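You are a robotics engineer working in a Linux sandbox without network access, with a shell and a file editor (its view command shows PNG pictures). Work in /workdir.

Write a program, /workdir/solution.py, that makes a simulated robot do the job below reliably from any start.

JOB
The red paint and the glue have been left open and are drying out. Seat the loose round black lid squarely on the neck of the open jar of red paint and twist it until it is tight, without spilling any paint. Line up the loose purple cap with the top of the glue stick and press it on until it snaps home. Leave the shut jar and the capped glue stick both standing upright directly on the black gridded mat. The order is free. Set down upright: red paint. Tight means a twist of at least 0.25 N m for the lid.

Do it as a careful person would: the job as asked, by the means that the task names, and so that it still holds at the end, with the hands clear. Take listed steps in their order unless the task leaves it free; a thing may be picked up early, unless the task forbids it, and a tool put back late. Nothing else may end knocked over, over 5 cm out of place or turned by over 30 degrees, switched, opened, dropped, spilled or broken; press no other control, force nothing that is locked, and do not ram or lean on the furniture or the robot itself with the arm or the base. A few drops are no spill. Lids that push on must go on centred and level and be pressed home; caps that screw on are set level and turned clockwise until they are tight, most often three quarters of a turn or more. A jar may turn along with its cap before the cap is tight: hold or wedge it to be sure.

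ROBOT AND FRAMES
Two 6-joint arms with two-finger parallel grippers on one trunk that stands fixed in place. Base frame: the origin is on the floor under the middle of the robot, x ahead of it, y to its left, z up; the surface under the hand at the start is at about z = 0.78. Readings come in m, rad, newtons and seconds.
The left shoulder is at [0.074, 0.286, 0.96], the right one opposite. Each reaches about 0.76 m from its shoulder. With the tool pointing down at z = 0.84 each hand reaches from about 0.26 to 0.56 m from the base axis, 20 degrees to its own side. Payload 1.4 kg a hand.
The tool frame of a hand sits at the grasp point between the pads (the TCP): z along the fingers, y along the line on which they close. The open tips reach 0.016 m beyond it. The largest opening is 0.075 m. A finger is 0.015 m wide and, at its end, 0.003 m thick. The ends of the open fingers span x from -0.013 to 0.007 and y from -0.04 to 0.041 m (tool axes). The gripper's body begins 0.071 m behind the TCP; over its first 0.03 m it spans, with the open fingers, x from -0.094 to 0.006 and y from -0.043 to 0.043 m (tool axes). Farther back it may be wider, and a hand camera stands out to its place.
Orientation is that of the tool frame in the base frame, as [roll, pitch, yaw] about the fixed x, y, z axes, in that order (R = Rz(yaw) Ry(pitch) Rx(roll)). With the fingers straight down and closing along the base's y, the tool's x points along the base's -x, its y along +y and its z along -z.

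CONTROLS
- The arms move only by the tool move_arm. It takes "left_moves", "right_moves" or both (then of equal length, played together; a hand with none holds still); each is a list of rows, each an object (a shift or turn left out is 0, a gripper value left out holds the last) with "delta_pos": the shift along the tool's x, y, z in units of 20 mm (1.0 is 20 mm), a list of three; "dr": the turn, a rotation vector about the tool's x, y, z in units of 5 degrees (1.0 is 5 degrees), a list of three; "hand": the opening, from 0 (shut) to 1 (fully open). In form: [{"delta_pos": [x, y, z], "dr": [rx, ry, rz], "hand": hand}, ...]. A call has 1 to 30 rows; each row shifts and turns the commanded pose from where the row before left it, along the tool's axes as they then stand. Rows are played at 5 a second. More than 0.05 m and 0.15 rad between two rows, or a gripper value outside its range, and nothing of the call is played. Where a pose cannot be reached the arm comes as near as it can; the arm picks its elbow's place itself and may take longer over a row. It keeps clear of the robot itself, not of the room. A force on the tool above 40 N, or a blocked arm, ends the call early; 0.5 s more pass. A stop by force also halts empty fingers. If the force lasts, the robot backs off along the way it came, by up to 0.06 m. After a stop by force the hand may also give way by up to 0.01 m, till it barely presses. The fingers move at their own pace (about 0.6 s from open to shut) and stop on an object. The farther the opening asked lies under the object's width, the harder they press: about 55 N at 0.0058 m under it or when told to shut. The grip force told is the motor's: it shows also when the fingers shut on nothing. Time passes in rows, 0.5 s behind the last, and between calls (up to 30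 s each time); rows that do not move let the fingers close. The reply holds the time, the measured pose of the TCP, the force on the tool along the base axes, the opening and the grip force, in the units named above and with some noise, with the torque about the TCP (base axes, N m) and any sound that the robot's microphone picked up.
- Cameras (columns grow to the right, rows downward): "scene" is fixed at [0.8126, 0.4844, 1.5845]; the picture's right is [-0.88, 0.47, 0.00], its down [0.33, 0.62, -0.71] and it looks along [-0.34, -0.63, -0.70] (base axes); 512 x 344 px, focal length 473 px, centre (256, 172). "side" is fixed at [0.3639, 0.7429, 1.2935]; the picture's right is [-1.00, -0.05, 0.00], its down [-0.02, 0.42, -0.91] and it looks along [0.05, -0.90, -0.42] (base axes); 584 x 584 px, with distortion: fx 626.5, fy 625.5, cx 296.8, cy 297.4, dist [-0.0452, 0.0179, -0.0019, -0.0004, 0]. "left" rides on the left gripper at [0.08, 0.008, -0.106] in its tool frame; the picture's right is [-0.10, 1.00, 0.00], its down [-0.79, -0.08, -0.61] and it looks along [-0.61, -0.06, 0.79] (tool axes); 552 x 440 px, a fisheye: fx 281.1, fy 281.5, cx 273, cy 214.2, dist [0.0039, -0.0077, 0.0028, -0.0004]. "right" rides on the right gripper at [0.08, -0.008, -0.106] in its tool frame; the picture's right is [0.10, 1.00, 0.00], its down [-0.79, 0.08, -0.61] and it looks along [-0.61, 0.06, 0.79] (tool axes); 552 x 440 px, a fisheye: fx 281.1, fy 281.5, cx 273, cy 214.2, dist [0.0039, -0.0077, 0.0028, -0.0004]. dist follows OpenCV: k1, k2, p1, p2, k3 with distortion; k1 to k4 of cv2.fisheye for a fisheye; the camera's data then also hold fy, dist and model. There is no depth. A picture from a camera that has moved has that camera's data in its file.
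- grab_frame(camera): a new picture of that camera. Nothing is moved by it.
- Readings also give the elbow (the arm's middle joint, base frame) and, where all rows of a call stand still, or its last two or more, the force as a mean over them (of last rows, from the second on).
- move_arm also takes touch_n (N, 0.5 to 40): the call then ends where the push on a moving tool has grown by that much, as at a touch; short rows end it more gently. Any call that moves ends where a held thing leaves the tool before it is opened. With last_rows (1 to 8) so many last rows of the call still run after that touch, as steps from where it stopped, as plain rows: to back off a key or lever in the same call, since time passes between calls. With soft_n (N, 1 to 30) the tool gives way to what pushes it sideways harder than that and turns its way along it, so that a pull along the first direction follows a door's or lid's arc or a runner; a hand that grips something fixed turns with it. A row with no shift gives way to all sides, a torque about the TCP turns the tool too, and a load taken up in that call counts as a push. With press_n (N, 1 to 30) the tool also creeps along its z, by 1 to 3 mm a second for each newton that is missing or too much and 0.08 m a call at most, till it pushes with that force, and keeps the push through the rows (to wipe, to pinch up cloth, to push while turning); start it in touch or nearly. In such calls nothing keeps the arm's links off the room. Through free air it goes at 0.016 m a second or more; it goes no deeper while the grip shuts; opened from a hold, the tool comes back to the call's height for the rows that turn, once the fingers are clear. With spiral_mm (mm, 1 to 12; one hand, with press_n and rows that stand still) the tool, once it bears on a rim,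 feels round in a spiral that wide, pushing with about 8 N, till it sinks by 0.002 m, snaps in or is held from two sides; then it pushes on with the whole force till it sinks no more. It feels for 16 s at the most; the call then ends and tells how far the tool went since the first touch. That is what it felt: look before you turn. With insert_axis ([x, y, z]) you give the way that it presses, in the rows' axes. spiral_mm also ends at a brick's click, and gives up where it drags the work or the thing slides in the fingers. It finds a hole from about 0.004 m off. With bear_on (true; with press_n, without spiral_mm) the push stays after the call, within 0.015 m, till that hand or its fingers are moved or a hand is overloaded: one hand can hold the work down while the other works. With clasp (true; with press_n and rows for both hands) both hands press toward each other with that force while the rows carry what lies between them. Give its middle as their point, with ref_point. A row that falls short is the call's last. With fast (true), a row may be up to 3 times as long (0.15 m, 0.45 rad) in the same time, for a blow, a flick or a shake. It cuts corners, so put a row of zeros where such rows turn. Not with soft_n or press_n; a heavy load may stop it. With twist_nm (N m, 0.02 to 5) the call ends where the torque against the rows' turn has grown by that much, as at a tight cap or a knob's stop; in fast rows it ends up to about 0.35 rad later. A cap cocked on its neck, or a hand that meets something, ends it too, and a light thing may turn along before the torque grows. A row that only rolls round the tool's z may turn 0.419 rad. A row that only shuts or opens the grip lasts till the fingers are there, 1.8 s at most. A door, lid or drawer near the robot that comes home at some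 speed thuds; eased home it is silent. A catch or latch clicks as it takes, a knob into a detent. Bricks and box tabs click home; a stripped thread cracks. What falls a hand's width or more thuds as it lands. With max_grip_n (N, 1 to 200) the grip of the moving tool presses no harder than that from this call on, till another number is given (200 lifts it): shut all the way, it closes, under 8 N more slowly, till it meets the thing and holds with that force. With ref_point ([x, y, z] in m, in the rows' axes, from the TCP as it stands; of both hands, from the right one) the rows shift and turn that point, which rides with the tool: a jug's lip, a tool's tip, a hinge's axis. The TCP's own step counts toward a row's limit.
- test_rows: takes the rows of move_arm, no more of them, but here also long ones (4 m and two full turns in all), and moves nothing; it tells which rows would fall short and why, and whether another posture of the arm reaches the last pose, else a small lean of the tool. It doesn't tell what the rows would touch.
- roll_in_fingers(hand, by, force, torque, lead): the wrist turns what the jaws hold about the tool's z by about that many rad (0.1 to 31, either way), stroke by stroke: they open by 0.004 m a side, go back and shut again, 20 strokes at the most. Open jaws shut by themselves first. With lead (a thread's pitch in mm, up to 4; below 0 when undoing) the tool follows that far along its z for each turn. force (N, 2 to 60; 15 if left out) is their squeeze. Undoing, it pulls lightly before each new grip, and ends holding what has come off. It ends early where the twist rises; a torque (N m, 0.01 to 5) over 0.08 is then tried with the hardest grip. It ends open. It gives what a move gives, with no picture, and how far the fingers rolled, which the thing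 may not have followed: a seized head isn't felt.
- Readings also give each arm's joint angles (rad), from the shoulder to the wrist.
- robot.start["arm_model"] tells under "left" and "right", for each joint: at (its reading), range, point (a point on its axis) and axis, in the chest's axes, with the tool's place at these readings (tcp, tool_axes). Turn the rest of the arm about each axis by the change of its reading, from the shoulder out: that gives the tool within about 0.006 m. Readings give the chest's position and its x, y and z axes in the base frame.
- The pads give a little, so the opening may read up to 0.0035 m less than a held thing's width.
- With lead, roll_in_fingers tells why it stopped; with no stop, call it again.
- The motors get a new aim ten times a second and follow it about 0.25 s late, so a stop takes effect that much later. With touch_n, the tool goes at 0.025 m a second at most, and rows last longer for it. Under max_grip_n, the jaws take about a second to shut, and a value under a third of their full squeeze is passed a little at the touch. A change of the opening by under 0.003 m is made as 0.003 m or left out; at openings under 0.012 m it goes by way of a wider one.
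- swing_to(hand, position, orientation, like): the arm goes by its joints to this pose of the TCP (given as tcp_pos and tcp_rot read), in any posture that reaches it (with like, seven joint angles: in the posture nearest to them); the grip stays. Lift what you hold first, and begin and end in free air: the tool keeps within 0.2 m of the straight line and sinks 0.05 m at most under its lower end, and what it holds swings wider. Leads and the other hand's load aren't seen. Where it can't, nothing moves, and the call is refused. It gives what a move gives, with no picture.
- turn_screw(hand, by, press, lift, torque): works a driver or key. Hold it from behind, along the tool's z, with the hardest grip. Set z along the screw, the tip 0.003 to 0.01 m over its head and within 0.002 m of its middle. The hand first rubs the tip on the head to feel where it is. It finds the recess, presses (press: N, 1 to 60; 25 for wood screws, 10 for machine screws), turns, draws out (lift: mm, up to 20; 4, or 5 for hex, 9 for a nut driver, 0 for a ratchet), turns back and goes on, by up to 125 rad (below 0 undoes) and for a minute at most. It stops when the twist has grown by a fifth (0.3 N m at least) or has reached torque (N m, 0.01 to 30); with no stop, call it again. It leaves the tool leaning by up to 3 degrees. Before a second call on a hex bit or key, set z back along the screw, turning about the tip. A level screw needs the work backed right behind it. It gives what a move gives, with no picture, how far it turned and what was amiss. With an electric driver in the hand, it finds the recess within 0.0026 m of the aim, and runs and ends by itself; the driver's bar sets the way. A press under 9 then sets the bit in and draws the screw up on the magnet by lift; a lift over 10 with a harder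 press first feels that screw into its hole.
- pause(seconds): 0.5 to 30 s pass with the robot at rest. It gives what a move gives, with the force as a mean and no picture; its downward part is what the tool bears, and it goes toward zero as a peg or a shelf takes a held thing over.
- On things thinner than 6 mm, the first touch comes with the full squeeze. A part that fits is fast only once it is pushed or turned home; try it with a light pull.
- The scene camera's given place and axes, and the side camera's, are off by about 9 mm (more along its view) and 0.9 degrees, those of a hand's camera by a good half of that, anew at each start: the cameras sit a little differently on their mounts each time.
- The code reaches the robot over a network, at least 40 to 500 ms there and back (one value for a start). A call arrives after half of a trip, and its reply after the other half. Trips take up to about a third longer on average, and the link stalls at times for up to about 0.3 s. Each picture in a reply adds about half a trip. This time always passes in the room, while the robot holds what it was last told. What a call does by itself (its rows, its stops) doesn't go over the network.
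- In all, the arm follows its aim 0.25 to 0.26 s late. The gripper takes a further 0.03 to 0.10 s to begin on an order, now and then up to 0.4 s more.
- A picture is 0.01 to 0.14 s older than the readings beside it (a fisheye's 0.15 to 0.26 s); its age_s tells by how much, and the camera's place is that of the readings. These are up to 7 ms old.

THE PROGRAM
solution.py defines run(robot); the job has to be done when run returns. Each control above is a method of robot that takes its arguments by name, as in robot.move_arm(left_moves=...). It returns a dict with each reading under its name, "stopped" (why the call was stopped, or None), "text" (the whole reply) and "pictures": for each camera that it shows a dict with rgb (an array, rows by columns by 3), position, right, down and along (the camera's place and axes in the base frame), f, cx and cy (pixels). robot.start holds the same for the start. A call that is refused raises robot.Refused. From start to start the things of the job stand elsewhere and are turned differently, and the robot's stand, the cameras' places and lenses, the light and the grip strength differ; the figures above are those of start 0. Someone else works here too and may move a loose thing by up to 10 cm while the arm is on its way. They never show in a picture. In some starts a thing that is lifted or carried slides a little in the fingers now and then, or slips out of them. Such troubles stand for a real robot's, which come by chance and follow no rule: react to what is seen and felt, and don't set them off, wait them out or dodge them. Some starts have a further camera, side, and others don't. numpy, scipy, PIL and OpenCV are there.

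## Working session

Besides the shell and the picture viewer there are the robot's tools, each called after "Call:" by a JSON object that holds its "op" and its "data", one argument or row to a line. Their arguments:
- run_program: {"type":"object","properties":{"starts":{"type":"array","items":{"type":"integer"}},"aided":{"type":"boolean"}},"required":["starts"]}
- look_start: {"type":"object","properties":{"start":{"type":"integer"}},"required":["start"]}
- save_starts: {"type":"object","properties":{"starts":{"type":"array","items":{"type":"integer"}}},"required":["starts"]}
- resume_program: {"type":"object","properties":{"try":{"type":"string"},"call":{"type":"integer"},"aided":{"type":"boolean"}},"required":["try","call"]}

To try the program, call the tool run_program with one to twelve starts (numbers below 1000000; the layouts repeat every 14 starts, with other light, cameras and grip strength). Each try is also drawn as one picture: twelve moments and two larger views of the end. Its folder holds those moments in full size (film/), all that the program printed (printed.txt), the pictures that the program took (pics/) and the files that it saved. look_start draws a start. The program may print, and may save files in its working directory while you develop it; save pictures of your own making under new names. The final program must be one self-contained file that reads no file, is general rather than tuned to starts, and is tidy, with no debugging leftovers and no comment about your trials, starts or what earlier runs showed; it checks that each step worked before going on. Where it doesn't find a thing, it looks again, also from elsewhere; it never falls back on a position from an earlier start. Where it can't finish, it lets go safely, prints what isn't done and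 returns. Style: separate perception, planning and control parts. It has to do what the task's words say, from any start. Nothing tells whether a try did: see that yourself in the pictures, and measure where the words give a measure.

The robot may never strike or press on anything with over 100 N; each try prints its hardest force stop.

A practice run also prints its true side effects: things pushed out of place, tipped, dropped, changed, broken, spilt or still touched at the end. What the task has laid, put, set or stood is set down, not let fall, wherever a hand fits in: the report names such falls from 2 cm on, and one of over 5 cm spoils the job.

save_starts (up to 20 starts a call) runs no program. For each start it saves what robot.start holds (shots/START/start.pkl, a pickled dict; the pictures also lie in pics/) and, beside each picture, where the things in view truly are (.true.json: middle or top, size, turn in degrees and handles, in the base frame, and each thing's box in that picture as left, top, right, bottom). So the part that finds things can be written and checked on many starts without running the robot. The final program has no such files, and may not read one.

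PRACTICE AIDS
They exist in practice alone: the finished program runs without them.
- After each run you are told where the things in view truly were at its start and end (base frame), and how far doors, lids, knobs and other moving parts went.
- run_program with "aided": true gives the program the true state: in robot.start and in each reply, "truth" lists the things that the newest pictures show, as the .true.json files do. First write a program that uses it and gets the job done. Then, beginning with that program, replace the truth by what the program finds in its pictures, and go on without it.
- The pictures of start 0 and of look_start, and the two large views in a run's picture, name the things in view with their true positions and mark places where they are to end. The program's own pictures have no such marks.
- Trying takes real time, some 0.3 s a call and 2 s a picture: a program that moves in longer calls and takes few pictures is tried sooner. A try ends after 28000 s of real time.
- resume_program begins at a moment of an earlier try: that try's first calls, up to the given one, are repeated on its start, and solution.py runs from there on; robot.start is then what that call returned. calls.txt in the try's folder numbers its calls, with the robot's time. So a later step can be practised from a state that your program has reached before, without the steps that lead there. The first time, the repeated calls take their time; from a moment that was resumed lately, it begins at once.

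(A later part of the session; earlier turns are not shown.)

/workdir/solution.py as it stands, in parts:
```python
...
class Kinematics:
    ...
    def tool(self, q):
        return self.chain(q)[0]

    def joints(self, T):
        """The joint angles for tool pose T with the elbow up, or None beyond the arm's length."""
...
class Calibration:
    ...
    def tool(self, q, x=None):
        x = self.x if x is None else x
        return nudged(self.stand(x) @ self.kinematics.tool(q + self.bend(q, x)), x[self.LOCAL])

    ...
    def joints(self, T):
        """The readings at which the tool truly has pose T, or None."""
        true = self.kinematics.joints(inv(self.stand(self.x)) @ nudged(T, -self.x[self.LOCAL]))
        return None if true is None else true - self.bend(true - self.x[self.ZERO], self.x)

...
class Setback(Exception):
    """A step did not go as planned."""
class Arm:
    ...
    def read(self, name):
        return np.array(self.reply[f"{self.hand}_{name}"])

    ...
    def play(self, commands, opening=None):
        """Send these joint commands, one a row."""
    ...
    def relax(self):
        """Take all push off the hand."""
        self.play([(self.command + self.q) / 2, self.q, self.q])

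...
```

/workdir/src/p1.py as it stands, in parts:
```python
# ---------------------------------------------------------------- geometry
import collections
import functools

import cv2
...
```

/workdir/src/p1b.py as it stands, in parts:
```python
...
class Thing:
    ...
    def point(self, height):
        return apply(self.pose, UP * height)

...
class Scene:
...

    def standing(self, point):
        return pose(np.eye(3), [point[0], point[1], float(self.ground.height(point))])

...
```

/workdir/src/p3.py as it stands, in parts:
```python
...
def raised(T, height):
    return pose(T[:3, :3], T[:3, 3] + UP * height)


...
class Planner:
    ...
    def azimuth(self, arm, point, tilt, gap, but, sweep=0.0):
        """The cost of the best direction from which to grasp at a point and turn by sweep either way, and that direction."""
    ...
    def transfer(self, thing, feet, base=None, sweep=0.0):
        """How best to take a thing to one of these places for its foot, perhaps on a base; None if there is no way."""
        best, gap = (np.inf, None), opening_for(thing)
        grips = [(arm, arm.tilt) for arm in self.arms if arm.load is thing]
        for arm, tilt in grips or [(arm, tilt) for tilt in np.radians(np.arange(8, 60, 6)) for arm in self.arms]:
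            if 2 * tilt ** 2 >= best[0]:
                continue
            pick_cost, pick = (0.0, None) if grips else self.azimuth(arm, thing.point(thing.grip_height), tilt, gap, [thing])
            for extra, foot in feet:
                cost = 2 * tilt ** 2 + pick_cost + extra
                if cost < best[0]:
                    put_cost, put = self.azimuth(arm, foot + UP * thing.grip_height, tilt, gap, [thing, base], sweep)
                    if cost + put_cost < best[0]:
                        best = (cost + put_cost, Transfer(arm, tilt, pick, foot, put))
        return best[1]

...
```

```bash
cd /workdir && cat src/p4.py; cat src/dev_rec.py; cat mk.sh
```

```text
# ---------------------------------------------------------------- control

class Setback(Exception):
    """A step did not go as planned."""


class Arm:
    """One arm, moved to true poses and seen through its own camera."""

    STIFFNESS = np.array([80.0, 80, 80, 10, 10, 10])    # N m per rad
    TRAIL = np.array([3, 8, 7, 5, 4, 4]) * 1e-3         # how far each joint stays behind its command, rad

    def __init__(self, robot, hand):
        self.robot, self.hand = robot, hand
        self.side = 1 if hand == "left" else -1
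        self.kinematics = Kinematics(robot.start, hand)
        self.read_pose(robot.start)
        self.command = self.q.copy()
        self.load = self.grasp = None       # the thing held, and its pose in the tool frame
        self.picture, self.mount_known, self.heard_snap = None, False, False
        self.finger_pictures = [Picture(robot.start["pictures"][hand])]
        self.calibration = Calibration(self.kinematics, inv(self.reading) @ self.finger_pictures[0].T)

    def take_in(self, reply):
        before = self.q
        self.read_pose(reply)
        self.calibration.moved(self.q - before)
        self.heard_snap |= "snap" in reply["text"]

    def read_pose(self, reply):
        self.reply = reply
        self.reading = pose(Rotation.from_euler("xyz", self.read("tcp_rot")).as_matrix(), self.read("tcp_pos"))
        self.q = self.kinematics.joints(self.reading)
        if self.q is None:
            self.q = self.read("joint angles")[JOINTS]
        self.gap = float(self.read("finger_gap"))

    def read(self, name):
        return np.array(self.reply[f"{self.hand}_{name}"])

    @property
    def tool(self):
        return self.calibration.tool(self.q)

    @property
    def aside(self):
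        """The line along which the fingers close."""
        return self.tool[:3, 1]

    @property
    def load_pose(self):
        return self.tool @ self.grasp

    @property
    def tilt(self):
        """The tilt of the hand at which the held thing is upright."""
        return np.arctan2(-self.grasp[0, 2], -self.grasp[2, 2])

    @property
    def load_gone(self):
        return self.load is not None and self.gap < self.load.width - 0.008

    def grab(self):
        return Picture(self.robot.grab_frame(camera=self.hand)["pictures"][self.hand])

    def find_mount(self):
        """Try, with one more picture of the open fingers, to learn how the camera sits on the hand."""
        self.finger_pictures.append(self.grab())
        mount = mount_from_fingertips(self.finger_pictures, self.calibration.mount, self.gap)
        if mount is not None:
            self.calibration.mount, self.mount_known = mount, True

    def look(self, mat):
        self.picture = picture = self.grab()
        hide_gripper(picture, self.calibration.mount, self.gap, 3)
        picture.locked = self.calibration.observe(picture, self.q, mat)
        return picture

    def rows_to(self, command, last):
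        """The rows that take the commanded pose from that of the last joint command to that of this one."""
        step = inv(self.kinematics.tool(last)) @ self.kinematics.tool(command)
        shift, turn = step[:3, 3], rotvec(step[:3, :3])
        if np.linalg.norm(shift) > 0.045 or np.linalg.norm(turn) > 0.14:
            return self.rows_to((last + command) / 2, last) + self.rows_to(command, (last + command) / 2)
        return [(command, {"delta_pos": (shift / 0.02).tolist(), "dr": (np.degrees(turn) / 5).tolist()})]

    def play(self, commands, opening=None):
        """Send these joint commands, one a row."""
        steps = [step for pair in zip(commands, [self.command] + commands) for step in self.rows_to(*pair)]
        fingers = {} if opening is None else {"hand": opening / WIDEST}
        for first in range(0, len(steps), 30):
            rows = [{**row, **fingers} for _, row in steps[first:first + 30]]
            try:
                self.take_in(self.robot.move_arm(**{self.hand + "_moves": rows}))
            except self.robot.Refused as refusal:
                raise Setback(f"the {self.hand} arm refused a move: {refusal}")
            self.command = steps[first + len(rows) - 1][0]
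            if self.reply["stopped"] or "out of reach" in self.reply["text"]:
                self.command = self.q.copy()
                raise Setback(f"the {self.hand} arm stopped: {self.reply['stopped'] or 'out of reach'}")
            if self.load_gone:
                raise Setback(f"the {self.load.name} slipped out of the fingers")

    def follow(self, path, opening=None, still=1):
        """Move through these joint readings, leading each joint by what it trails."""
        if any(self.kinematics.margin(q) < 0 for q in path):
            raise Setback(f"the {self.hand} arm cannot reach that far")
        path = np.array([self.q] + list(path))
        lead = self.TRAIL * np.tanh((path[1:] - path[np.maximum(np.arange(len(path) - 1) - 2, 0)]) / 0.004)
        commands = list(path[1:] + lead)
        self.play(commands + commands[-1:] * still, opening)

    def travel(self, corners, opening=None):
        """Go through these joint waypoints, turning all joints evenly."""
        path = [self.q]
        for goal in corners:
            tools = [self.kinematics.tool(q) for q in np.linspace(path[-1], goal, 9)]
            moves = np.array([difference(a, b) for a, b in zip(tools[1:], tools)])
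            length = 8 * max(np.linalg.norm(moves[:, :3], axis=1).max(), np.linalg.norm(moves[:, 3:], axis=1).max() / 4)
            parts = (1 - np.cos(np.linspace(0, np.pi, 3 + int(length / 0.019))[1:])) / 2
            path += list(path[-1] + (goal - path[-1]) * parts[:, None])
        self.follow(path[1:], opening, still=2)

    def glide(self, *corners, step=0.015, opening=None):
        """Go through these tool poses along straight lines."""
        poses = [T for a, b in zip((self.tool,) + corners, corners) for T in line(a, b, step)]
        self.follow([self.calibration.joints(T) for T in poses], opening)

    def settle(self, T, tolerance):
        """Creep up on pose T, the last bit with the light wrist joints alone. Returns what is left, in m."""
        for _ in range(7):
            miss, goal = difference(T, self.tool), self.calibration.joints(T)
            near = np.linalg.norm(miss[:2]) < 0.0025 and abs(miss[2]) < 0.0022 and np.linalg.norm(miss[3:]) < 0.02
            push = self.command - self.q
            if goal is None or np.abs(push).max() > 0.05 or (near and np.linalg.norm(miss[:2]) < tolerance):
                break
            wanted = goal - self.q
            if near:
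                weight = np.array([1, 1, 0.25])
                rates = self.twist_rates(self.q, T[:3, 3])[:3, 3:5]
                wanted = np.r_[0, 0, 0, np.linalg.lstsq(rates * weight[:, None], miss[:3] * weight, rcond=None)[0], 0]
            way = np.sign(wanted) * (np.abs(wanted) > (0.0006 if near else 0.002))
            push = np.where(way, way * np.maximum(way * push, 0.7 * self.TRAIL) + 0.55 * wanted, 0.6 * push)
            self.play([self.q + push] * 3)
        return np.linalg.norm(difference(T, self.tool)[:3])

    def relax(self):
        """Take all push off the hand."""
        self.play([(self.command + self.q) / 2, self.q, self.q])

    def set_fingers(self, opening):
        self.play([(self.command + self.q) / 2] * 3, opening)

    def twist_rates(self, q, point):
        """How a point on the tool moves and turns with each joint."""
        _, axes, points = self.kinematics.chain(q)
        correction = self.calibration.tool(q) @ inv(self.kinematics.tool(q))
        axes, points = axes @ correction[:3, :3].T, apply(correction, points)
        return np.vstack([np.cross(axes, point - points).T, axes.T])

    def loaded(self, q, point, force, torque=0.0):
        """The command with which the soft joints, held at q, push the point down and twist it clockwise."""
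        return q + self.twist_rates(q, point).T @ [0, 0, -force, 0, 0, -torque] / self.STIFFNESS

    def bear(self, force, rows=4):
        """Push the held thing straight down with this force."""
        goal = self.loaded(self.q, self.load_pose[:3, 3], force)
        self.play(list(np.linspace(self.command, goal, rows + 1)[1:]) + [goal] * 2)

    def twist_felt(self, centre):
        """The torque on the hand about the upright through centre."""
        return self.read("moment")[2] + cross(self.tool[:3, 3] - centre, self.read("ft_force"))[2]

    def carrying(self, foot, azimuth):
        """The tool pose that stands the held thing upright with its foot at this point."""
        R = tool_axes(azimuth, self.tilt)
        R = rot(cross(R @ self.grasp[:3, 2], UP)) @ R
        return pose(R, foot - R @ self.grasp[:3, 3])


import pickle,io,sys,time,traceback
RESUME=None
class Rec:
    def __init__(s,robot):
        s.robot=robot;s.start=robot.start;s.Refused=robot.Refused;s.log=[];s.old=[]
        if RESUME:
            s.start,s.old=pickle.load(open('/workdir/runs/%s/log.pkl'%RESUME[0],'rb'));s.old=s.old[:RESUME[1]]
    def __getattr__(s,n):
        def f(**k):
            if len(s.log)<len(s.old):
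                e=s.old[len(s.log)];s.log.append(e)
                assert e[0]==n,('diverged',len(s.log),n,e[0])
                return e[2]
            r=getattr(s.robot,n)(**k);s.log.append((n,k,r))
            x=[l for l in r['text'].split('\n') if l and not l.startswith(('t:','left','right','chest','stops so far'))]
            if n!='grab_frame' and (x or r.get('stopped')): print('   !!',len(s.log),n,r.get('stopped'),x)
            return r
        return f
def mm(d): return ' '.join('%.1f'%v for v in np.asarray(d)*np.r_[[1e3]*3,[57.3]*3][:len(d)]).join('[]')
_R=[None];_C=[];_G=[None]
_TN={'paint jar':'brick red paint jar','glue stick':'glue stick','lid':'lid','cap':'glue stick cap'}
_H={'paint jar':.029,'glue stick':.0398,'lid':.0064,'cap':.0128}
def _short(v):
    if isinstance(v,Thing): return v.name
    if isinstance(v,Arm): return v.hand
    if isinstance(v,Picture): return ''
    if isinstance(v,float): return '%.3f'%v
    if isinstance(v,np.ndarray): return str(np.round(v[:3,3] if v.ndim==2 else v,3))
    if isinstance(v,list): return '<%d>'%len(v)
    if isinstance(v,tuple): return '('+' '.join(_short(x) for x in v[:6])+')'
    return str(v)
def _wrap(cls,name,after=False):
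    f=getattr(cls,name)
    def g(s,*a,**k):
        if not after: print('>',len(_R[0].log),name,*map(_short,a))
        t=time.process_time();r=f(s,*a,**k)
        if after: print('  =',len(_R[0].log),name,_short(r),'%.1fs'%(time.process_time()-t))
        return r
    setattr(cls,name,g)
for _n in 'calibrate find reach take release move lay_down cap_glue seat_lid run_down tighten set_down bring clear_hands put_back make_space inspect stand_up'.split():
    if hasattr(Job,_n): _wrap(Job,_n)
_wrap(Planner,'transfer',True);_wrap(Job,'twist',True);_wrap(Scene,'top_shows',True);_wrap(Job,'push_cap',True)
_fp,_ag=fit_pose,agreement
def confirm(picture,shape,guess,others,*a,_c=confirm):
    global fit_pose,agreement
    v=[]
    def fit_pose(*a,**k): r=_fp(*a,**k);v.extend(r[1:3]);return r
    def agreement(*a,**k): r=_ag(*a,**k);v.extend(r);return r
    T=_c(picture,shape,guess,others,*a);fit_pose,agreement=_fp,_ag
    _C.append((shape,T is not None,v[-4:],guess,T));return T
def pose_from_grid(picture,mat,doubt,_f=pose_from_grid):
    r=_f(picture,mat,doubt);d=None if r is None else difference(r[0],picture.T)
    _G[0]='nolock' if r is None else 'lock %.1f/%.1f'%(1e3*np.linalg.norm(d[:3]),57.3*np.linalg.norm(d[3:]));return r
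_S=['']
def slid_to(*a,_f=slid_to):
    global fit_pose
    v=[]
    def fit_pose(*a,**k): r=_fp(*a,**k);v.append(r);return r
    T=_f(*a);fit_pose=_fp;_S[0]='%d>%d/%d%s'%(v[0][1],v[1][1],v[2][1],'' if T is None else ' SLIP %s'%mm(difference(T,a[2])));return T
def _look(s,arm,_f=Job.look):
    del _C[:];t0=time.process_time();shown=_f(s,arm);R=_R[0]
    th={t['name']:t for t in R.log[-1][2].get('truth',[])};m=[t for t in R.start.get('truth',[]) if t['name']=='glass craft mat'];o=[]
    for t in s.scene.things:
        c=[c for c in _C if c[0] is t.shape and c[2][3]>.1]
        if not c and not t.lost and not t.held: continue
        x=t.name.split()[-1]+('*' if t.held else '')+('?' if t.lost else '')
        for k in c[:1]+[k for k in c[1:] if k[1]]: x+=' %s%d/%.0f/%.0f/%.0f'%('+' if k[1] else '-',k[2][0],k[2][1]*100,k[2][2]*100,k[2][3]*100)
        if t.held: x+=' '+_S[0]
        if (t in shown or t.held) and m and _TN[t.name] in th:
            tr=th[_TN[t.name]];e=apply(inv(s.scene.mat),t.point(_H[t.name]))-(np.array(tr['centre'])-np.r_[m[0].get('centre',m[0].get('top'))[:2],MAT_Z])
            x+=' e%s'%mm(e)+(' t%.0f/%s'%(np.degrees(np.arccos(t.pose[2,2])),tr.get('tilt')) if t.pose[2,2]<.9995 or tr.get('tilt') else '')
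        o.append(x)
    print('  look',len(R.log),arm.hand[0],_G[0],'|',' | '.join(o))
    return shown
Job.look=_look
def _bear(s,force,*a,_f=Arm.bear):
    _f(s,force,*a);print('  bear',len(_R[0].log),force,'z %.1f'%((s.load_pose[2,3]-TABLE_Z)*1e3),s.read('ft_force'),'gap %.1f'%(s.gap*1e3))
Arm.bear=_bear
def _settle(s,T,tol,_f=Arm.settle):
    n=len(_R[0].log);b=mm(difference(T,s.tool)[:3]);r=_f(s,T,tol);print('  settle',len(_R[0].log)-n,b,'->',mm(difference(T,s.tool)));return r
Arm.settle=_settle
def _lo(s,arm,base,edge,offset,az,_f=Job.lower_onto):
    _f(s,arm,base,edge,offset,az);A=level_axes(arm.aside)
    print('  lower',len(_R[0].log),arm.load.name,'tilt %.0f edge %.1f aim'%(np.degrees(arm.tilt),edge.height*1e3),mm(A@offset),'got',mm(A@(arm.load_pose[:3,3]-base.point(edge.height))))
Job.lower_onto=_lo
def _fm(s,_f=Arm.find_mount):
    b=s.calibration.mount;_f(s);print('  mount',s.hand,s.mount_known,mm(difference(s.calibration.mount,b)))
Arm.find_mount=_fm
def run(robot,_f=run):
    np.set_printoptions(precision=2,suppress=True,linewidth=200)
    fake=type(robot).__name__=='Fake';real=sys.stdout
    if not fake: sys.stdout=open('dev.txt','w')
    R=_R[0]=Rec(robot)
    try: _f(R)
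    except Exception: print(traceback.format_exc()[-1500:]);print('CRASH',traceback.format_exc()[-300:],file=real)
    finally:
        print('END',len(R.log))
        if not fake:
            pickle.dump((R.start,R.log),open('log.pkl','wb'));sys.stdout.close();sys.stdout=real
            for l in open('dev.txt'):
                if l.startswith(('Setback','Not','Done')): print(l.strip()[:160])
#!/bin/sh
cd /workdir/src; cat p1.py p1b.py p2.py p3.py p4.py p5.py $@ > ../solution.py; cd ..; python3 -c "import solution"
```

```bash
cd /workdir && cat src/p5.py
```

```text
# ---------------------------------------------------------------- the job

CARRY_HEIGHT = 0.022
RUN_DOWN_PUSH, RUN_DOWN_SWEEP, RUN_DOWN_TURN = 28.0, np.radians(38), np.radians(300)
TWIST_AIM, TWIST_ENOUGH = 0.5, 0.38     # N m; well over what counts as tight, as the joints' friction blurs the reading


class Handling:
    """Looking for things, taking them and setting them down. Each action checks its outcome and raises Setback."""

    def __init__(self, arms, scene):
        self.arms, self.scene, self.planner = arms, scene, Planner(scene, arms)

    def go(self, arm, goal, opening=WIDEST):
        """Bring an empty hand to these joint readings by a clear way."""
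        cost, way = (TOUCH, None) if arm.kinematics.margin(goal) < 0 else self.planner.route(arm, goal, max(opening, arm.gap))
        if cost >= TOUCH:
            raise Setback(f"the {arm.hand} hand has no clear way")
        arm.travel(way, opening)

    def park(self, arm):
        rest = RAISED - [0.4, 0, 0, 0, 0, 0]
        if np.abs(arm.q - rest).max() > 0.1:
            arm.travel(self.planner.route(arm, rest, arm.gap)[1])

    def make_room_for(self, arm):
        self.park(next(other for other in self.arms if other is not arm))

    def look(self, arm):
        """Take a picture, and learn from it where the loose things are and how the held one sits. Returns those shown."""
        picture = arm.look(self.scene.mat)
        if arm.load:
            arm.load.pose = arm.load_pose
        shown = self.scene.update(picture)
        if arm.load:
            T = slid_to(picture, arm.load.shape, arm.load_pose, arm.aside, self.scene.known([arm.load]))
            if T is not None:
                arm.load.pose, arm.grasp = T, inv(arm.tool) @ T
        return shown

    def view(self, arm, x, y, height, turn):
        """Look from above this point of the table. Returns the things shown."""
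        q = over_point(arm, np.array([x, y, TABLE_Z + height]), turn)
        if q is None:
            return []
        self.make_room_for(arm)
        self.go(arm, q)
        return self.look(arm)

    def view_of(self, thing):
        """Look, with the nearer hand, at where the thing was last seen."""
        x, y, _ = thing.point(0)
        return self.view(self.arms[int(y < 0)], np.clip(x - 0.06, 0.27, 0.52), y, 0.16, 0)

    def calibrate(self):
        """Show each hand's camera the mat's grid from several sides."""
        edge, middle = self.scene.mat[0, 3] - MAT_HALF[0], self.scene.mat[1, 3]
        for arm in self.arms:
            for ahead, aside, height, turn in ((0.05, 0.13, 0.125, 0), (0.02, 0.03, 0.115, 0.4), (-0.04, 0.15, 0.12, -0.3),
                                               (-0.14, 0.1, 0.16, 0)):
                self.view(arm, edge + ahead, middle + arm.side * aside, height, arm.side * turn)

    def find(self, *things):
        """Look from one place after another until none of these things is lost."""
        for thing in things:
            if thing.lost and thing.pose is not None:
                self.view_of(thing)
        for arm in self.arms:
            for x, y, turn in ((0.33, 0.1, 0), (0.26, 0.05, 0.5), (0.45, 0.1, 0.3), (0.45, 0.3, -0.3), (0.3, 0.3, 0)):
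                if any(thing.lost for thing in things):
                    self.view(arm, x, arm.side * y, 0.16, arm.side * turn)
        for thing in things:
            if thing.lost:
                raise Setback(f"the {thing.name} is nowhere to be seen")

    def expect(self, arm, thing, leeway):
        """Look again at a thing that should be within leeway of where it was last seen."""
        before = thing.point(thing.grip_height)
        if thing not in self.look(arm):
            self.scene.lose(thing)
        if thing.lost or np.linalg.norm(thing.point(thing.grip_height) - before) > leeway:
            raise Setback(f"the {thing.name} is not where it was")

    def reach(self, arm, thing, height, azimuth, tilt, opening):
        """Bring the open fingers round a standing thing, steering by the hand's camera."""
        def aim():
            return grasp_pose(thing.point(height), azimuth, tilt)

        self.go(arm, arm.calibration.joints(stand_off(aim())), opening)
        self.expect(arm, thing, 0.018)
        if np.isinf(self.planner.crowding(body_balls(arm, arm.q, opening, aim()), [thing])):
            raise Setback(f"something is in the way at the {thing.name}")
        arm.glide(raised(aim(), 0.003), step=0.008)
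        self.centre_on(arm, thing, height, azimuth, tilt)

    def centre_on(self, arm, thing, height, azimuth, tilt):
        self.expect(arm, thing, 0.009)
        if arm.settle(grasp_pose(thing.point(height), azimuth, tilt), 0.001) > 0.005:
            raise Setback(f"the {arm.hand} hand does not get round the {thing.name}")

    def close_on(self, arm, thing, width):
        arm.set_fingers(0.0)
        if not -0.005 < arm.gap - width < 0.003:
            raise Setback(f"the {arm.hand} fingers did not close on the {thing.name}")

    def take(self, arm, thing):
        self.close_on(arm, thing, thing.width)
        grasp = between_pads(inv(arm.tool) @ thing.pose)
        picture = arm.look(self.scene.mat)
        thing.pose = gripped_at(picture, thing.shape, arm.tool @ grasp, arm.aside, self.scene.known([thing]))
        arm.load, arm.grasp, thing.held = thing, inv(arm.tool) @ thing.pose, True

    def release(self, arm):
        thing, arm.load = arm.load, None
        thing.pose, thing.held = arm.load_pose, False
        arm.set_fingers(opening_for(thing))

    def withdraw(self, arm):
        arm.glide(stand_off(arm.tool), step=0.01)

    def grip(self, thing, plan):
        self.make_room_for(plan.arm)
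        self.reach(plan.arm, thing, thing.grip_height, plan.pick, plan.tilt, opening_for(thing))
        self.take(plan.arm, thing)

    def pick(self, thing, plan):
        self.grip(thing, plan)
        plan.arm.glide(raised(plan.arm.tool, CARRY_HEIGHT), step=0.008)
        self.look(plan.arm)

    def bring(self, arm, foot, azimuth):
        way = self.planner.carry_way(arm, arm.carrying(foot, azimuth))
        if way is None:
            raise Setback(f"there is no clear way for the {arm.load.name}")
        arm.glide(*way)

    def set_down(self, arm, foot, azimuth):
        """Lower the held thing onto the ground at this point, let go and see that it stands."""
        thing = arm.load
        self.look(arm)
        T = arm.carrying(foot, azimuth)
        if self.planner.path_cost(arm, [arm.calibration.joints(raised(T, 0.009))], opening_for(thing), thing) >= TOUCH:
            raise Setback(f"the place for the {thing.name} is taken")
        arm.glide(raised(T, 0.005), step=0.005)
        arm.glide(raised(T, -0.003), step=0.002)
        if arm.load_pose[2, 3] > foot[2] + 0.002:
            arm.bear(3)
        self.release(arm)
        self.withdraw(arm)
        self.expect(arm, thing, 0.015)

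    def move(self, thing, places):
        """Stand a thing, held already or not, at the best of these places."""
        plan = self.planner.transfer(thing, places)
        if plan is None:
            raise Setback(f"no hand can move the {thing.name}")
        thing.times_moved += 1
        if not thing.held:
            self.pick(thing, plan)
        self.bring(plan.arm, np.r_[plan.foot[:2], TABLE_Z + CARRY_HEIGHT], plan.put)
        self.set_down(plan.arm, plan.foot, plan.put)

    def make_space(self, *wanted):
        """Move one thing that is out of easy reach, or hems in a wanted one, to a roomy place."""
        def distance(a, b):
            return np.linalg.norm((a.point(0) - b.point(0))[:2])

        near = [t for t in self.scene.things if t not in wanted and not t.lost and any(distance(t, w) < 0.12 for w in wanted)]
        far_first = sorted(wanted, key=lambda t: -np.linalg.norm(t.point(0) - MIDDLE))
        for thing in sorted(near + far_first, key=lambda t: t.times_moved):
            places = [(cost, foot) for cost, foot in self.planner.free_places(thing, False, MIDDLE, 14)
                      if np.linalg.norm(foot - thing.point(0)) > 0.05]
            if self.planner.transfer(thing, places) is not None:
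                return self.move(thing, places)

    def put_back(self, arm):
        """Get rid of the held thing without letting it fall."""
        thing, foot = arm.load, arm.load_pose[:3, 3]
        if foot[2] < self.scene.ground.height(foot) + 0.005:
            return self.release(arm)
        arm.glide(raised(arm.tool, 0.018 if foot[2] > TABLE_Z + 0.04 else 0.003), step=0.005)
        self.look(arm)
        self.move(thing, self.planner.free_places(thing, False, foot, 14) + self.planner.free_places(thing, True, foot))

    def lay_down(self, arm):
        """Lower the held thing, right where it is, onto whatever is under it and let go."""
        for _ in range(25):
            if arm.calibration.tool(arm.command)[2, 3] < arm.tool[2, 3] - 0.012:
                break
            lower = arm.calibration.joints(raised(arm.calibration.tool(arm.command), -0.006))
            arm.play([arm.command if lower is None else lower] * 2)
        arm.relax()
        thing = arm.load
        self.release(arm)
        self.scene.lose(thing)

    def clear_hands(self, with_care):
        """Whatever was going on, end with both hands empty and out of the way."""
        for arm in self.arms:
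            if arm.load_gone:
                thing, arm.load = arm.load, None
                thing.pose, thing.held = self.scene.standing(arm.tool[:3, 3]), False
                self.scene.lose(thing)
        for arm in sorted(self.arms, key=lambda a: -a.tool[2, 3]):
            arm.relax()
            if arm.load:
                self.put_back(arm) if with_care else self.lay_down(arm)
            if arm.tool[2, 3] < TABLE_Z + 0.12:
                arm.set_fingers(min(WIDEST, arm.gap + 0.012))
                arm.glide(stand_off(arm.tool), step=0.01)
        for arm in self.arms:
            self.park(arm)


class Job(Handling):
    """The steps of the job, and the order in which they are taken and taken up again."""

    def __init__(self, arms, scene):
        super().__init__(arms, scene)
        self.full_pushes, self.run_down_turn, self.tight = 0, 0.0, False

    def plan_mating(self, top, base, seat):
        self.find(base, top)
        plan = self.planner.transfer(top, [(0, base.point(seat))], base)
        if plan is None:
            self.make_space(top, base)
            raise Setback(f"no hand could bring the {top.name} to the {base.name}")
        return plan

    def lower_onto(self, arm, base, edge, offset, azimuth):
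        """Hold the top level just over this edge of its base, this far off the middle, and lower it gently."""
        def over():
            return arm.carrying(base.point(edge.height) + offset + UP * 0.0038, azimuth)

        arm.glide(over(), step=0.004)
        self.expect(arm, base, 0.008)
        if arm.settle(over(), 0.0003) > 0.003:
            arm.settle(over(), 0.0003)
        arm.glide(raised(arm.tool, -self.depth_left(arm, base, base.shape.height - 0.009)), step=0.002)

    @staticmethod
    def depth_left(arm, base, height):
        """How far the held top's rim is over this height on its base."""
        return arm.load_pose[2, 3] - base.point(height)[2]

    def mate(self, top, base, seat, edges, push):
        """Put a top on its base and push it; where it is caught on an edge, try a little aside. Returns the arm."""
        plan = self.plan_mating(top, base, seat)
        arm = plan.arm
        if top.perched:
            self.grip(top, plan)
        else:
            self.pick(top, plan)
            self.bring(arm, base.point(base.shape.height + 0.016), plan.put)
            self.expect(arm, base, 0.015)
            self.lower_onto(arm, base, edges[0], np.zeros(3), plan.put)
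        aim = Aim(arm.aside, plan.tilt, edges[-1].play)
        for tries in range(12):
            offset = arm.load_pose[:3, 3] - base.point(edges[-1].height)
            if self.depth_left(arm, base, edges[0].height) > -0.0035:
                edge = edges[0]
            elif push(arm, tries):
                return arm
            else:
                edge = edges[-1]
            aim.caught_at(offset, edge.play)
            self.lower_onto(arm, base, edge, aim.best(), plan.put)
        raise Setback(f"the {top.name} does not go onto the {base.name}")

    def push_cap(self, arm, tries):
        """Push the held cap harder and harder till it snaps. Returns False where it rests on the edge of the neck."""
        for force in (8, 13, 18, 24, 30):
            arm.bear(force)
            if arm.heard_snap:
                arm.bear(min(force + 3, 20))
                break
            caught = self.depth_left(arm, self.scene.stick, STICK_NECK.height) > -0.0025 - 0.00025 * force
            if caught and force >= (13 if tries < 5 else 18):
                arm.bear(0)
                return False
        else:
            self.full_pushes += 1
        arm.bear(0)
        return True

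    def cap_glue(self):
        stick, cap = self.scene.stick, self.scene.cap
        arm = self.mate(cap, stick, CAP_HOME, [GLUE_TOP, STICK_NECK], self.push_cap)
        self.release(arm)
        self.note_snap()
        self.withdraw(arm)
        self.expect(arm, stick, 0.015)
        if stick.shape is not CAPPED_STICK:
            raise Setback("the cap did not snap")

    def note_snap(self):
        """The cap is home once it has been heard to snap, or has twice gone no deeper under the hardest push."""
        stick, cap = self.scene.stick, self.scene.cap
        if cap in self.scene.things and (any(arm.heard_snap for arm in self.arms) or self.full_pushes > 1):
            self.scene.join(stick, cap)
            for arm in self.arms:
                if arm.load is cap:
                    arm.load, arm.grasp, stick.held = stick, arm.grasp @ pose(np.eye(3), -UP * CAP_HOME), True

    @staticmethod
    def push_lid(arm, _):
        arm.bear(8)
        arm.bear(0)
        return True

    def seat_lid(self):
        jar, lid = self.scene.jar, self.scene.lid
        arm = self.mate(lid, jar, LID_START, [JAR_RIM], self.push_lid)
        self.release(arm)
        self.withdraw(arm)
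        if not self.scene.top_shows(arm.look(self.scene.mat), jar, lid):
            self.scene.lose(lid)
            raise Setback("the lid does not sit on the jar")
        self.scene.join(jar, lid)

    def run_down(self):
        """Turn the lid down its thread with one hand, pushing so that the table holds the jar."""
        jar = self.scene.jar
        self.find(jar)
        plan = self.planner.transfer(jar, [(0, jar.point(0))], sweep=RUN_DOWN_SWEEP)
        if plan is None:
            raise Setback("no hand can turn the lid")
        arm, azimuth = plan.arm, plan.put + RUN_DOWN_SWEEP
        self.make_room_for(arm)
        self.reach(arm, jar, jar.grip_height, azimuth, plan.tilt, opening_for(jar))
        while True:
            self.take(arm, jar)
            arm.bear(RUN_DOWN_PUSH)
            start, centre = arm.tool, arm.load_pose[:3, 3]
            path = [arm.calibration.joints(turned(start, centre, -a)) for a in np.linspace(0, 2 * RUN_DOWN_SWEEP, 17)[1:]]
            arm.play([arm.loaded(q, centre, RUN_DOWN_PUSH, 0.15) for q in path if q is not None])
            self.run_down_turn += 2 * RUN_DOWN_SWEEP
            arm.bear(0)
            self.release(arm)
            if self.run_down_turn >= RUN_DOWN_TURN:
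                break
            again = grasp_pose(jar.point(jar.grip_height), azimuth, plan.tilt)
            arm.glide(turned(again, jar.point(0), -RUN_DOWN_SWEEP), again, step=0.02)
            self.centre_on(arm, jar, jar.grip_height, azimuth, plan.tilt)
        self.withdraw(arm)
        self.expect(arm, jar, 0.015)

    def tighten(self):
        """One hand holds the jar's body while the other twists the lid until both feel it tight."""
        jar = self.scene.jar
        self.find(jar)
        cost, plan = self.planner.two_hands(jar, jar.point(0))
        if cost > 3:
            places = [(extra + self.planner.two_hands(jar, foot)[0], foot)
                      for extra, foot in self.planner.free_places(jar, False, MIDDLE, 14)]
            if min((c for c, _ in places), default=np.inf) < cost - 0.5:
                self.move(jar, places)
                cost, plan = self.planner.two_hands(jar, jar.point(0))
        if plan is None:
            raise Setback("there is no room for both hands at the jar")
        holder, turner, azimuth = plan
        self.make_room_for(holder)
        self.reach(holder, jar, HOLD_HEIGHT, azimuth, HOLD_TILT, WIDEST)
        self.close_on(holder, jar, 2 * JAR.radius)
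        self.reach(turner, jar, jar.grip_height, azimuth + TURN_FROM, TURN_TILT, TURN_OPENING)
        for _ in range(14):
            self.close_on(turner, jar, jar.width)
            self.tight = self.twist(holder, turner, jar.point(jar.grip_height)) >= TWIST_ENOUGH
            turner.relax()
            turner.set_fingers(TURN_OPENING)
            if self.tight:
                break
            turner.glide(grasp_pose(jar.point(jar.grip_height), azimuth + TURN_FROM, TURN_TILT))
            self.centre_on(turner, jar, jar.grip_height, azimuth + TURN_FROM, TURN_TILT)
        self.withdraw(turner)
        self.park(turner)
        holder.set_fingers(WIDEST)
        self.withdraw(holder)
        self.expect(holder, jar, 0.015)
        if not self.tight:
            raise Setback("the lid does not get tight")

    def twist(self, holder, turner, centre):
        """One clockwise stroke of the turning hand. Returns the highest twist that the two hands felt."""
        start, offset, peak = turner.tool, turner.command - turner.q, 0.0
        for angle in np.linspace(0, TURN_TO - TURN_FROM, 13)[1:]:
            q = turner.calibration.joints(turned(start, centre, angle))
            if q is None:
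                break
            turner.play([q + offset] * 2)
            holder.take_in(turner.reply)
            peak = max(peak, (turner.twist_felt(centre) - holder.twist_felt(centre)) / 2)
            if peak >= TWIST_AIM:
                break
        return peak

    def on_mat(self, thing):
        return not thing.lost and self.scene.ground.inset(thing.point(0)) > thing.shape.radius + 0.026

    def put_on_mat(self, thing):
        self.find(thing)
        if not self.on_mat(thing):
            self.move(thing, self.planner.free_places(thing, True, thing.point(0)))

    def glue_steps(self):
        """What is still to be done about the glue, each with the step that does it."""
        stick = self.scene.stick
        steps = [(stick.shape is CAPPED_STICK, "press the cap onto the glue stick", self.cap_glue),
                 (self.on_mat(stick), "stand the glue stick on the mat", lambda: self.put_on_mat(stick))]
        return [(text, step) for done, text, step in steps if not done]

    def paint_steps(self):
        """What is still to be done about the paint, each with the step that does it."""
        jar = self.scene.jar
        steps = [(jar.shape is SHUT_JAR, "seat the lid on the jar", self.seat_lid),
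                 (self.tight or self.run_down_turn >= RUN_DOWN_TURN, "run the lid down", self.run_down),
                 (self.tight, "twist the lid tight", self.tighten),
                 (self.on_mat(jar), "stand the jar on the mat", lambda: self.put_on_mat(jar))]
        return [(text, step) for done, text, step in steps if not done]

    def inspect(self):
        """See once more that what was stood on the mat is still there, and leave the hands clear."""
        for thing in (self.scene.jar, self.scene.stick):
            if self.on_mat(thing) and thing not in self.view_of(thing):
                self.scene.lose(thing)
        for arm in self.arms:
            self.park(arm)

    def attempt(self, step):
        """Take a step; after a setback, clear the hands. Returns whether the step went well."""
        try:
            step()
            return True
        except Setback as setback:
            print(f"Setback: {setback}.")
        for tries in range(6):
            try:
                self.note_snap()
                self.clear_hands(with_care=tries < 3)
                break
            except Setback as setback:
                print(f"Setback while clearing the hands: {setback}.")
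        return False

    def run(self):
        """Work through the job. Returns what is left undone."""
        self.attempt(self.calibrate)
        for _ in range(3):
            for steps in (self.glue_steps, self.paint_steps):
                setbacks = 0
                for _ in range(10):
                    if steps() and setbacks < 3:
                        setbacks += not self.attempt(steps()[0][1])
            self.attempt(self.inspect)
            undone = [text for text, _ in self.glue_steps() + self.paint_steps()]
            if not undone:
                break
        return undone


def get_bearings(robot, arms):
    """Find the mat, and how each camera sits on its hand, with the hands high over the table. Returns the mat's pose."""
    mat = find_mat([Picture(data) for data in robot.start["pictures"].values()])
    for x, y, turn in ((0.26, 0.26, 0), (0.27, 0.16, 0.35), (0.3, 0.34, -0.35), (0.24, 0.2, -0.5), (0.36, 0.2, 0.6)):
        for arm in arms:
            q = over_point(arm, np.array([x, arm.side * y, TABLE_Z + 0.17]), arm.side * turn)
            if q is not None and (mat is None or not arm.mount_known):
                arm.travel([q], WIDEST)
                arm.find_mount()
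        if mat is None:
            scene_picture = Picture(robot.grab_frame(camera="scene")["pictures"]["scene"])
            mat = find_mat([scene_picture] + [arm.finger_pictures[-1] for arm in arms])
    if mat is None:
        raise Setback("the mat is nowhere to be seen")
    return mat


def run(robot):
    arms = [Arm(robot, hand) for hand in ("left", "right")]
    try:
        undone = Job(arms, Scene(get_bearings(robot, arms))).run()
    except Setback as setback:
        undone = [f"the whole job, as {setback}"]
    print("Not done: " + "; ".join(undone) + "." if undone else "Done: jar and glue stick are shut and stand on the mat.")
```

```bash
cd /workdir && python3 - <<'E'
import re
def sub(f,a,b,n=1):
    s=open(f).read(); assert s.count(a)>=1,(f,a); open(f,'w').write(s.replace(a,b) if n==0 else s.replace(a,b,n))
sub('src/p1b.py','''    def standing(self, point):''','''    def stack(self, thing):
        """The thing, and the base that it sits on if it does."""
        return [thing, self.perches[thing][0]] if thing in self.perches and thing.perched else [thing]

    def standing(self, point):''')
sub('src/p3.py','''            pick_cost, pick = (0.0, None) if grips else self.azimuth(arm, thing.point(thing.grip_height), tilt, gap, [thing])
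''','''            pick_cost, pick = (0.0, None) if grips else self.azimuth(arm, thing.point(thing.grip_height), tilt, gap,
                                                                     self.scene.stack(thing))
''')
sub('src/p5.py','opening, aim()), [thing])):','opening, aim()), self.scene.stack(thing))):')
sub('src/p5.py','''        try:
            step()
            return True''','''        try:
            if any(arm.load for arm in self.arms):
                raise Setback("a hand is still full")
            step()
            return True''')
sub('src/p5.py','''        for _ in range(25):
            if arm.calibration.tool(arm.command)[2, 3] < arm.tool[2, 3] - 0.012:
                break
            lower = arm.calibration.joints(raised(arm.calibration.tool(arm.command), -0.006))
            arm.play([arm.command if lower is None else lower] * 2)
        arm.relax()
        thing = arm.load
''','''        thing = arm.load
        with contextlib.suppress(Setback):
            for _ in range(25):
                aim = arm.calibration.tool(arm.command)
                lower = arm.calibration.joints(raised(aim, -0.006))
                if lower is None or aim[2, 3] < arm.tool[2, 3] - 0.012:
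                    break
                arm.play([lower] * 2)
            arm.relax()
''')
sub('src/p1.py','import collections\n','import collections\nimport contextlib\n')
E
./mk.sh dev_rec.py && cp solution.py dev/sol022.py
```

```text
(no output)
```

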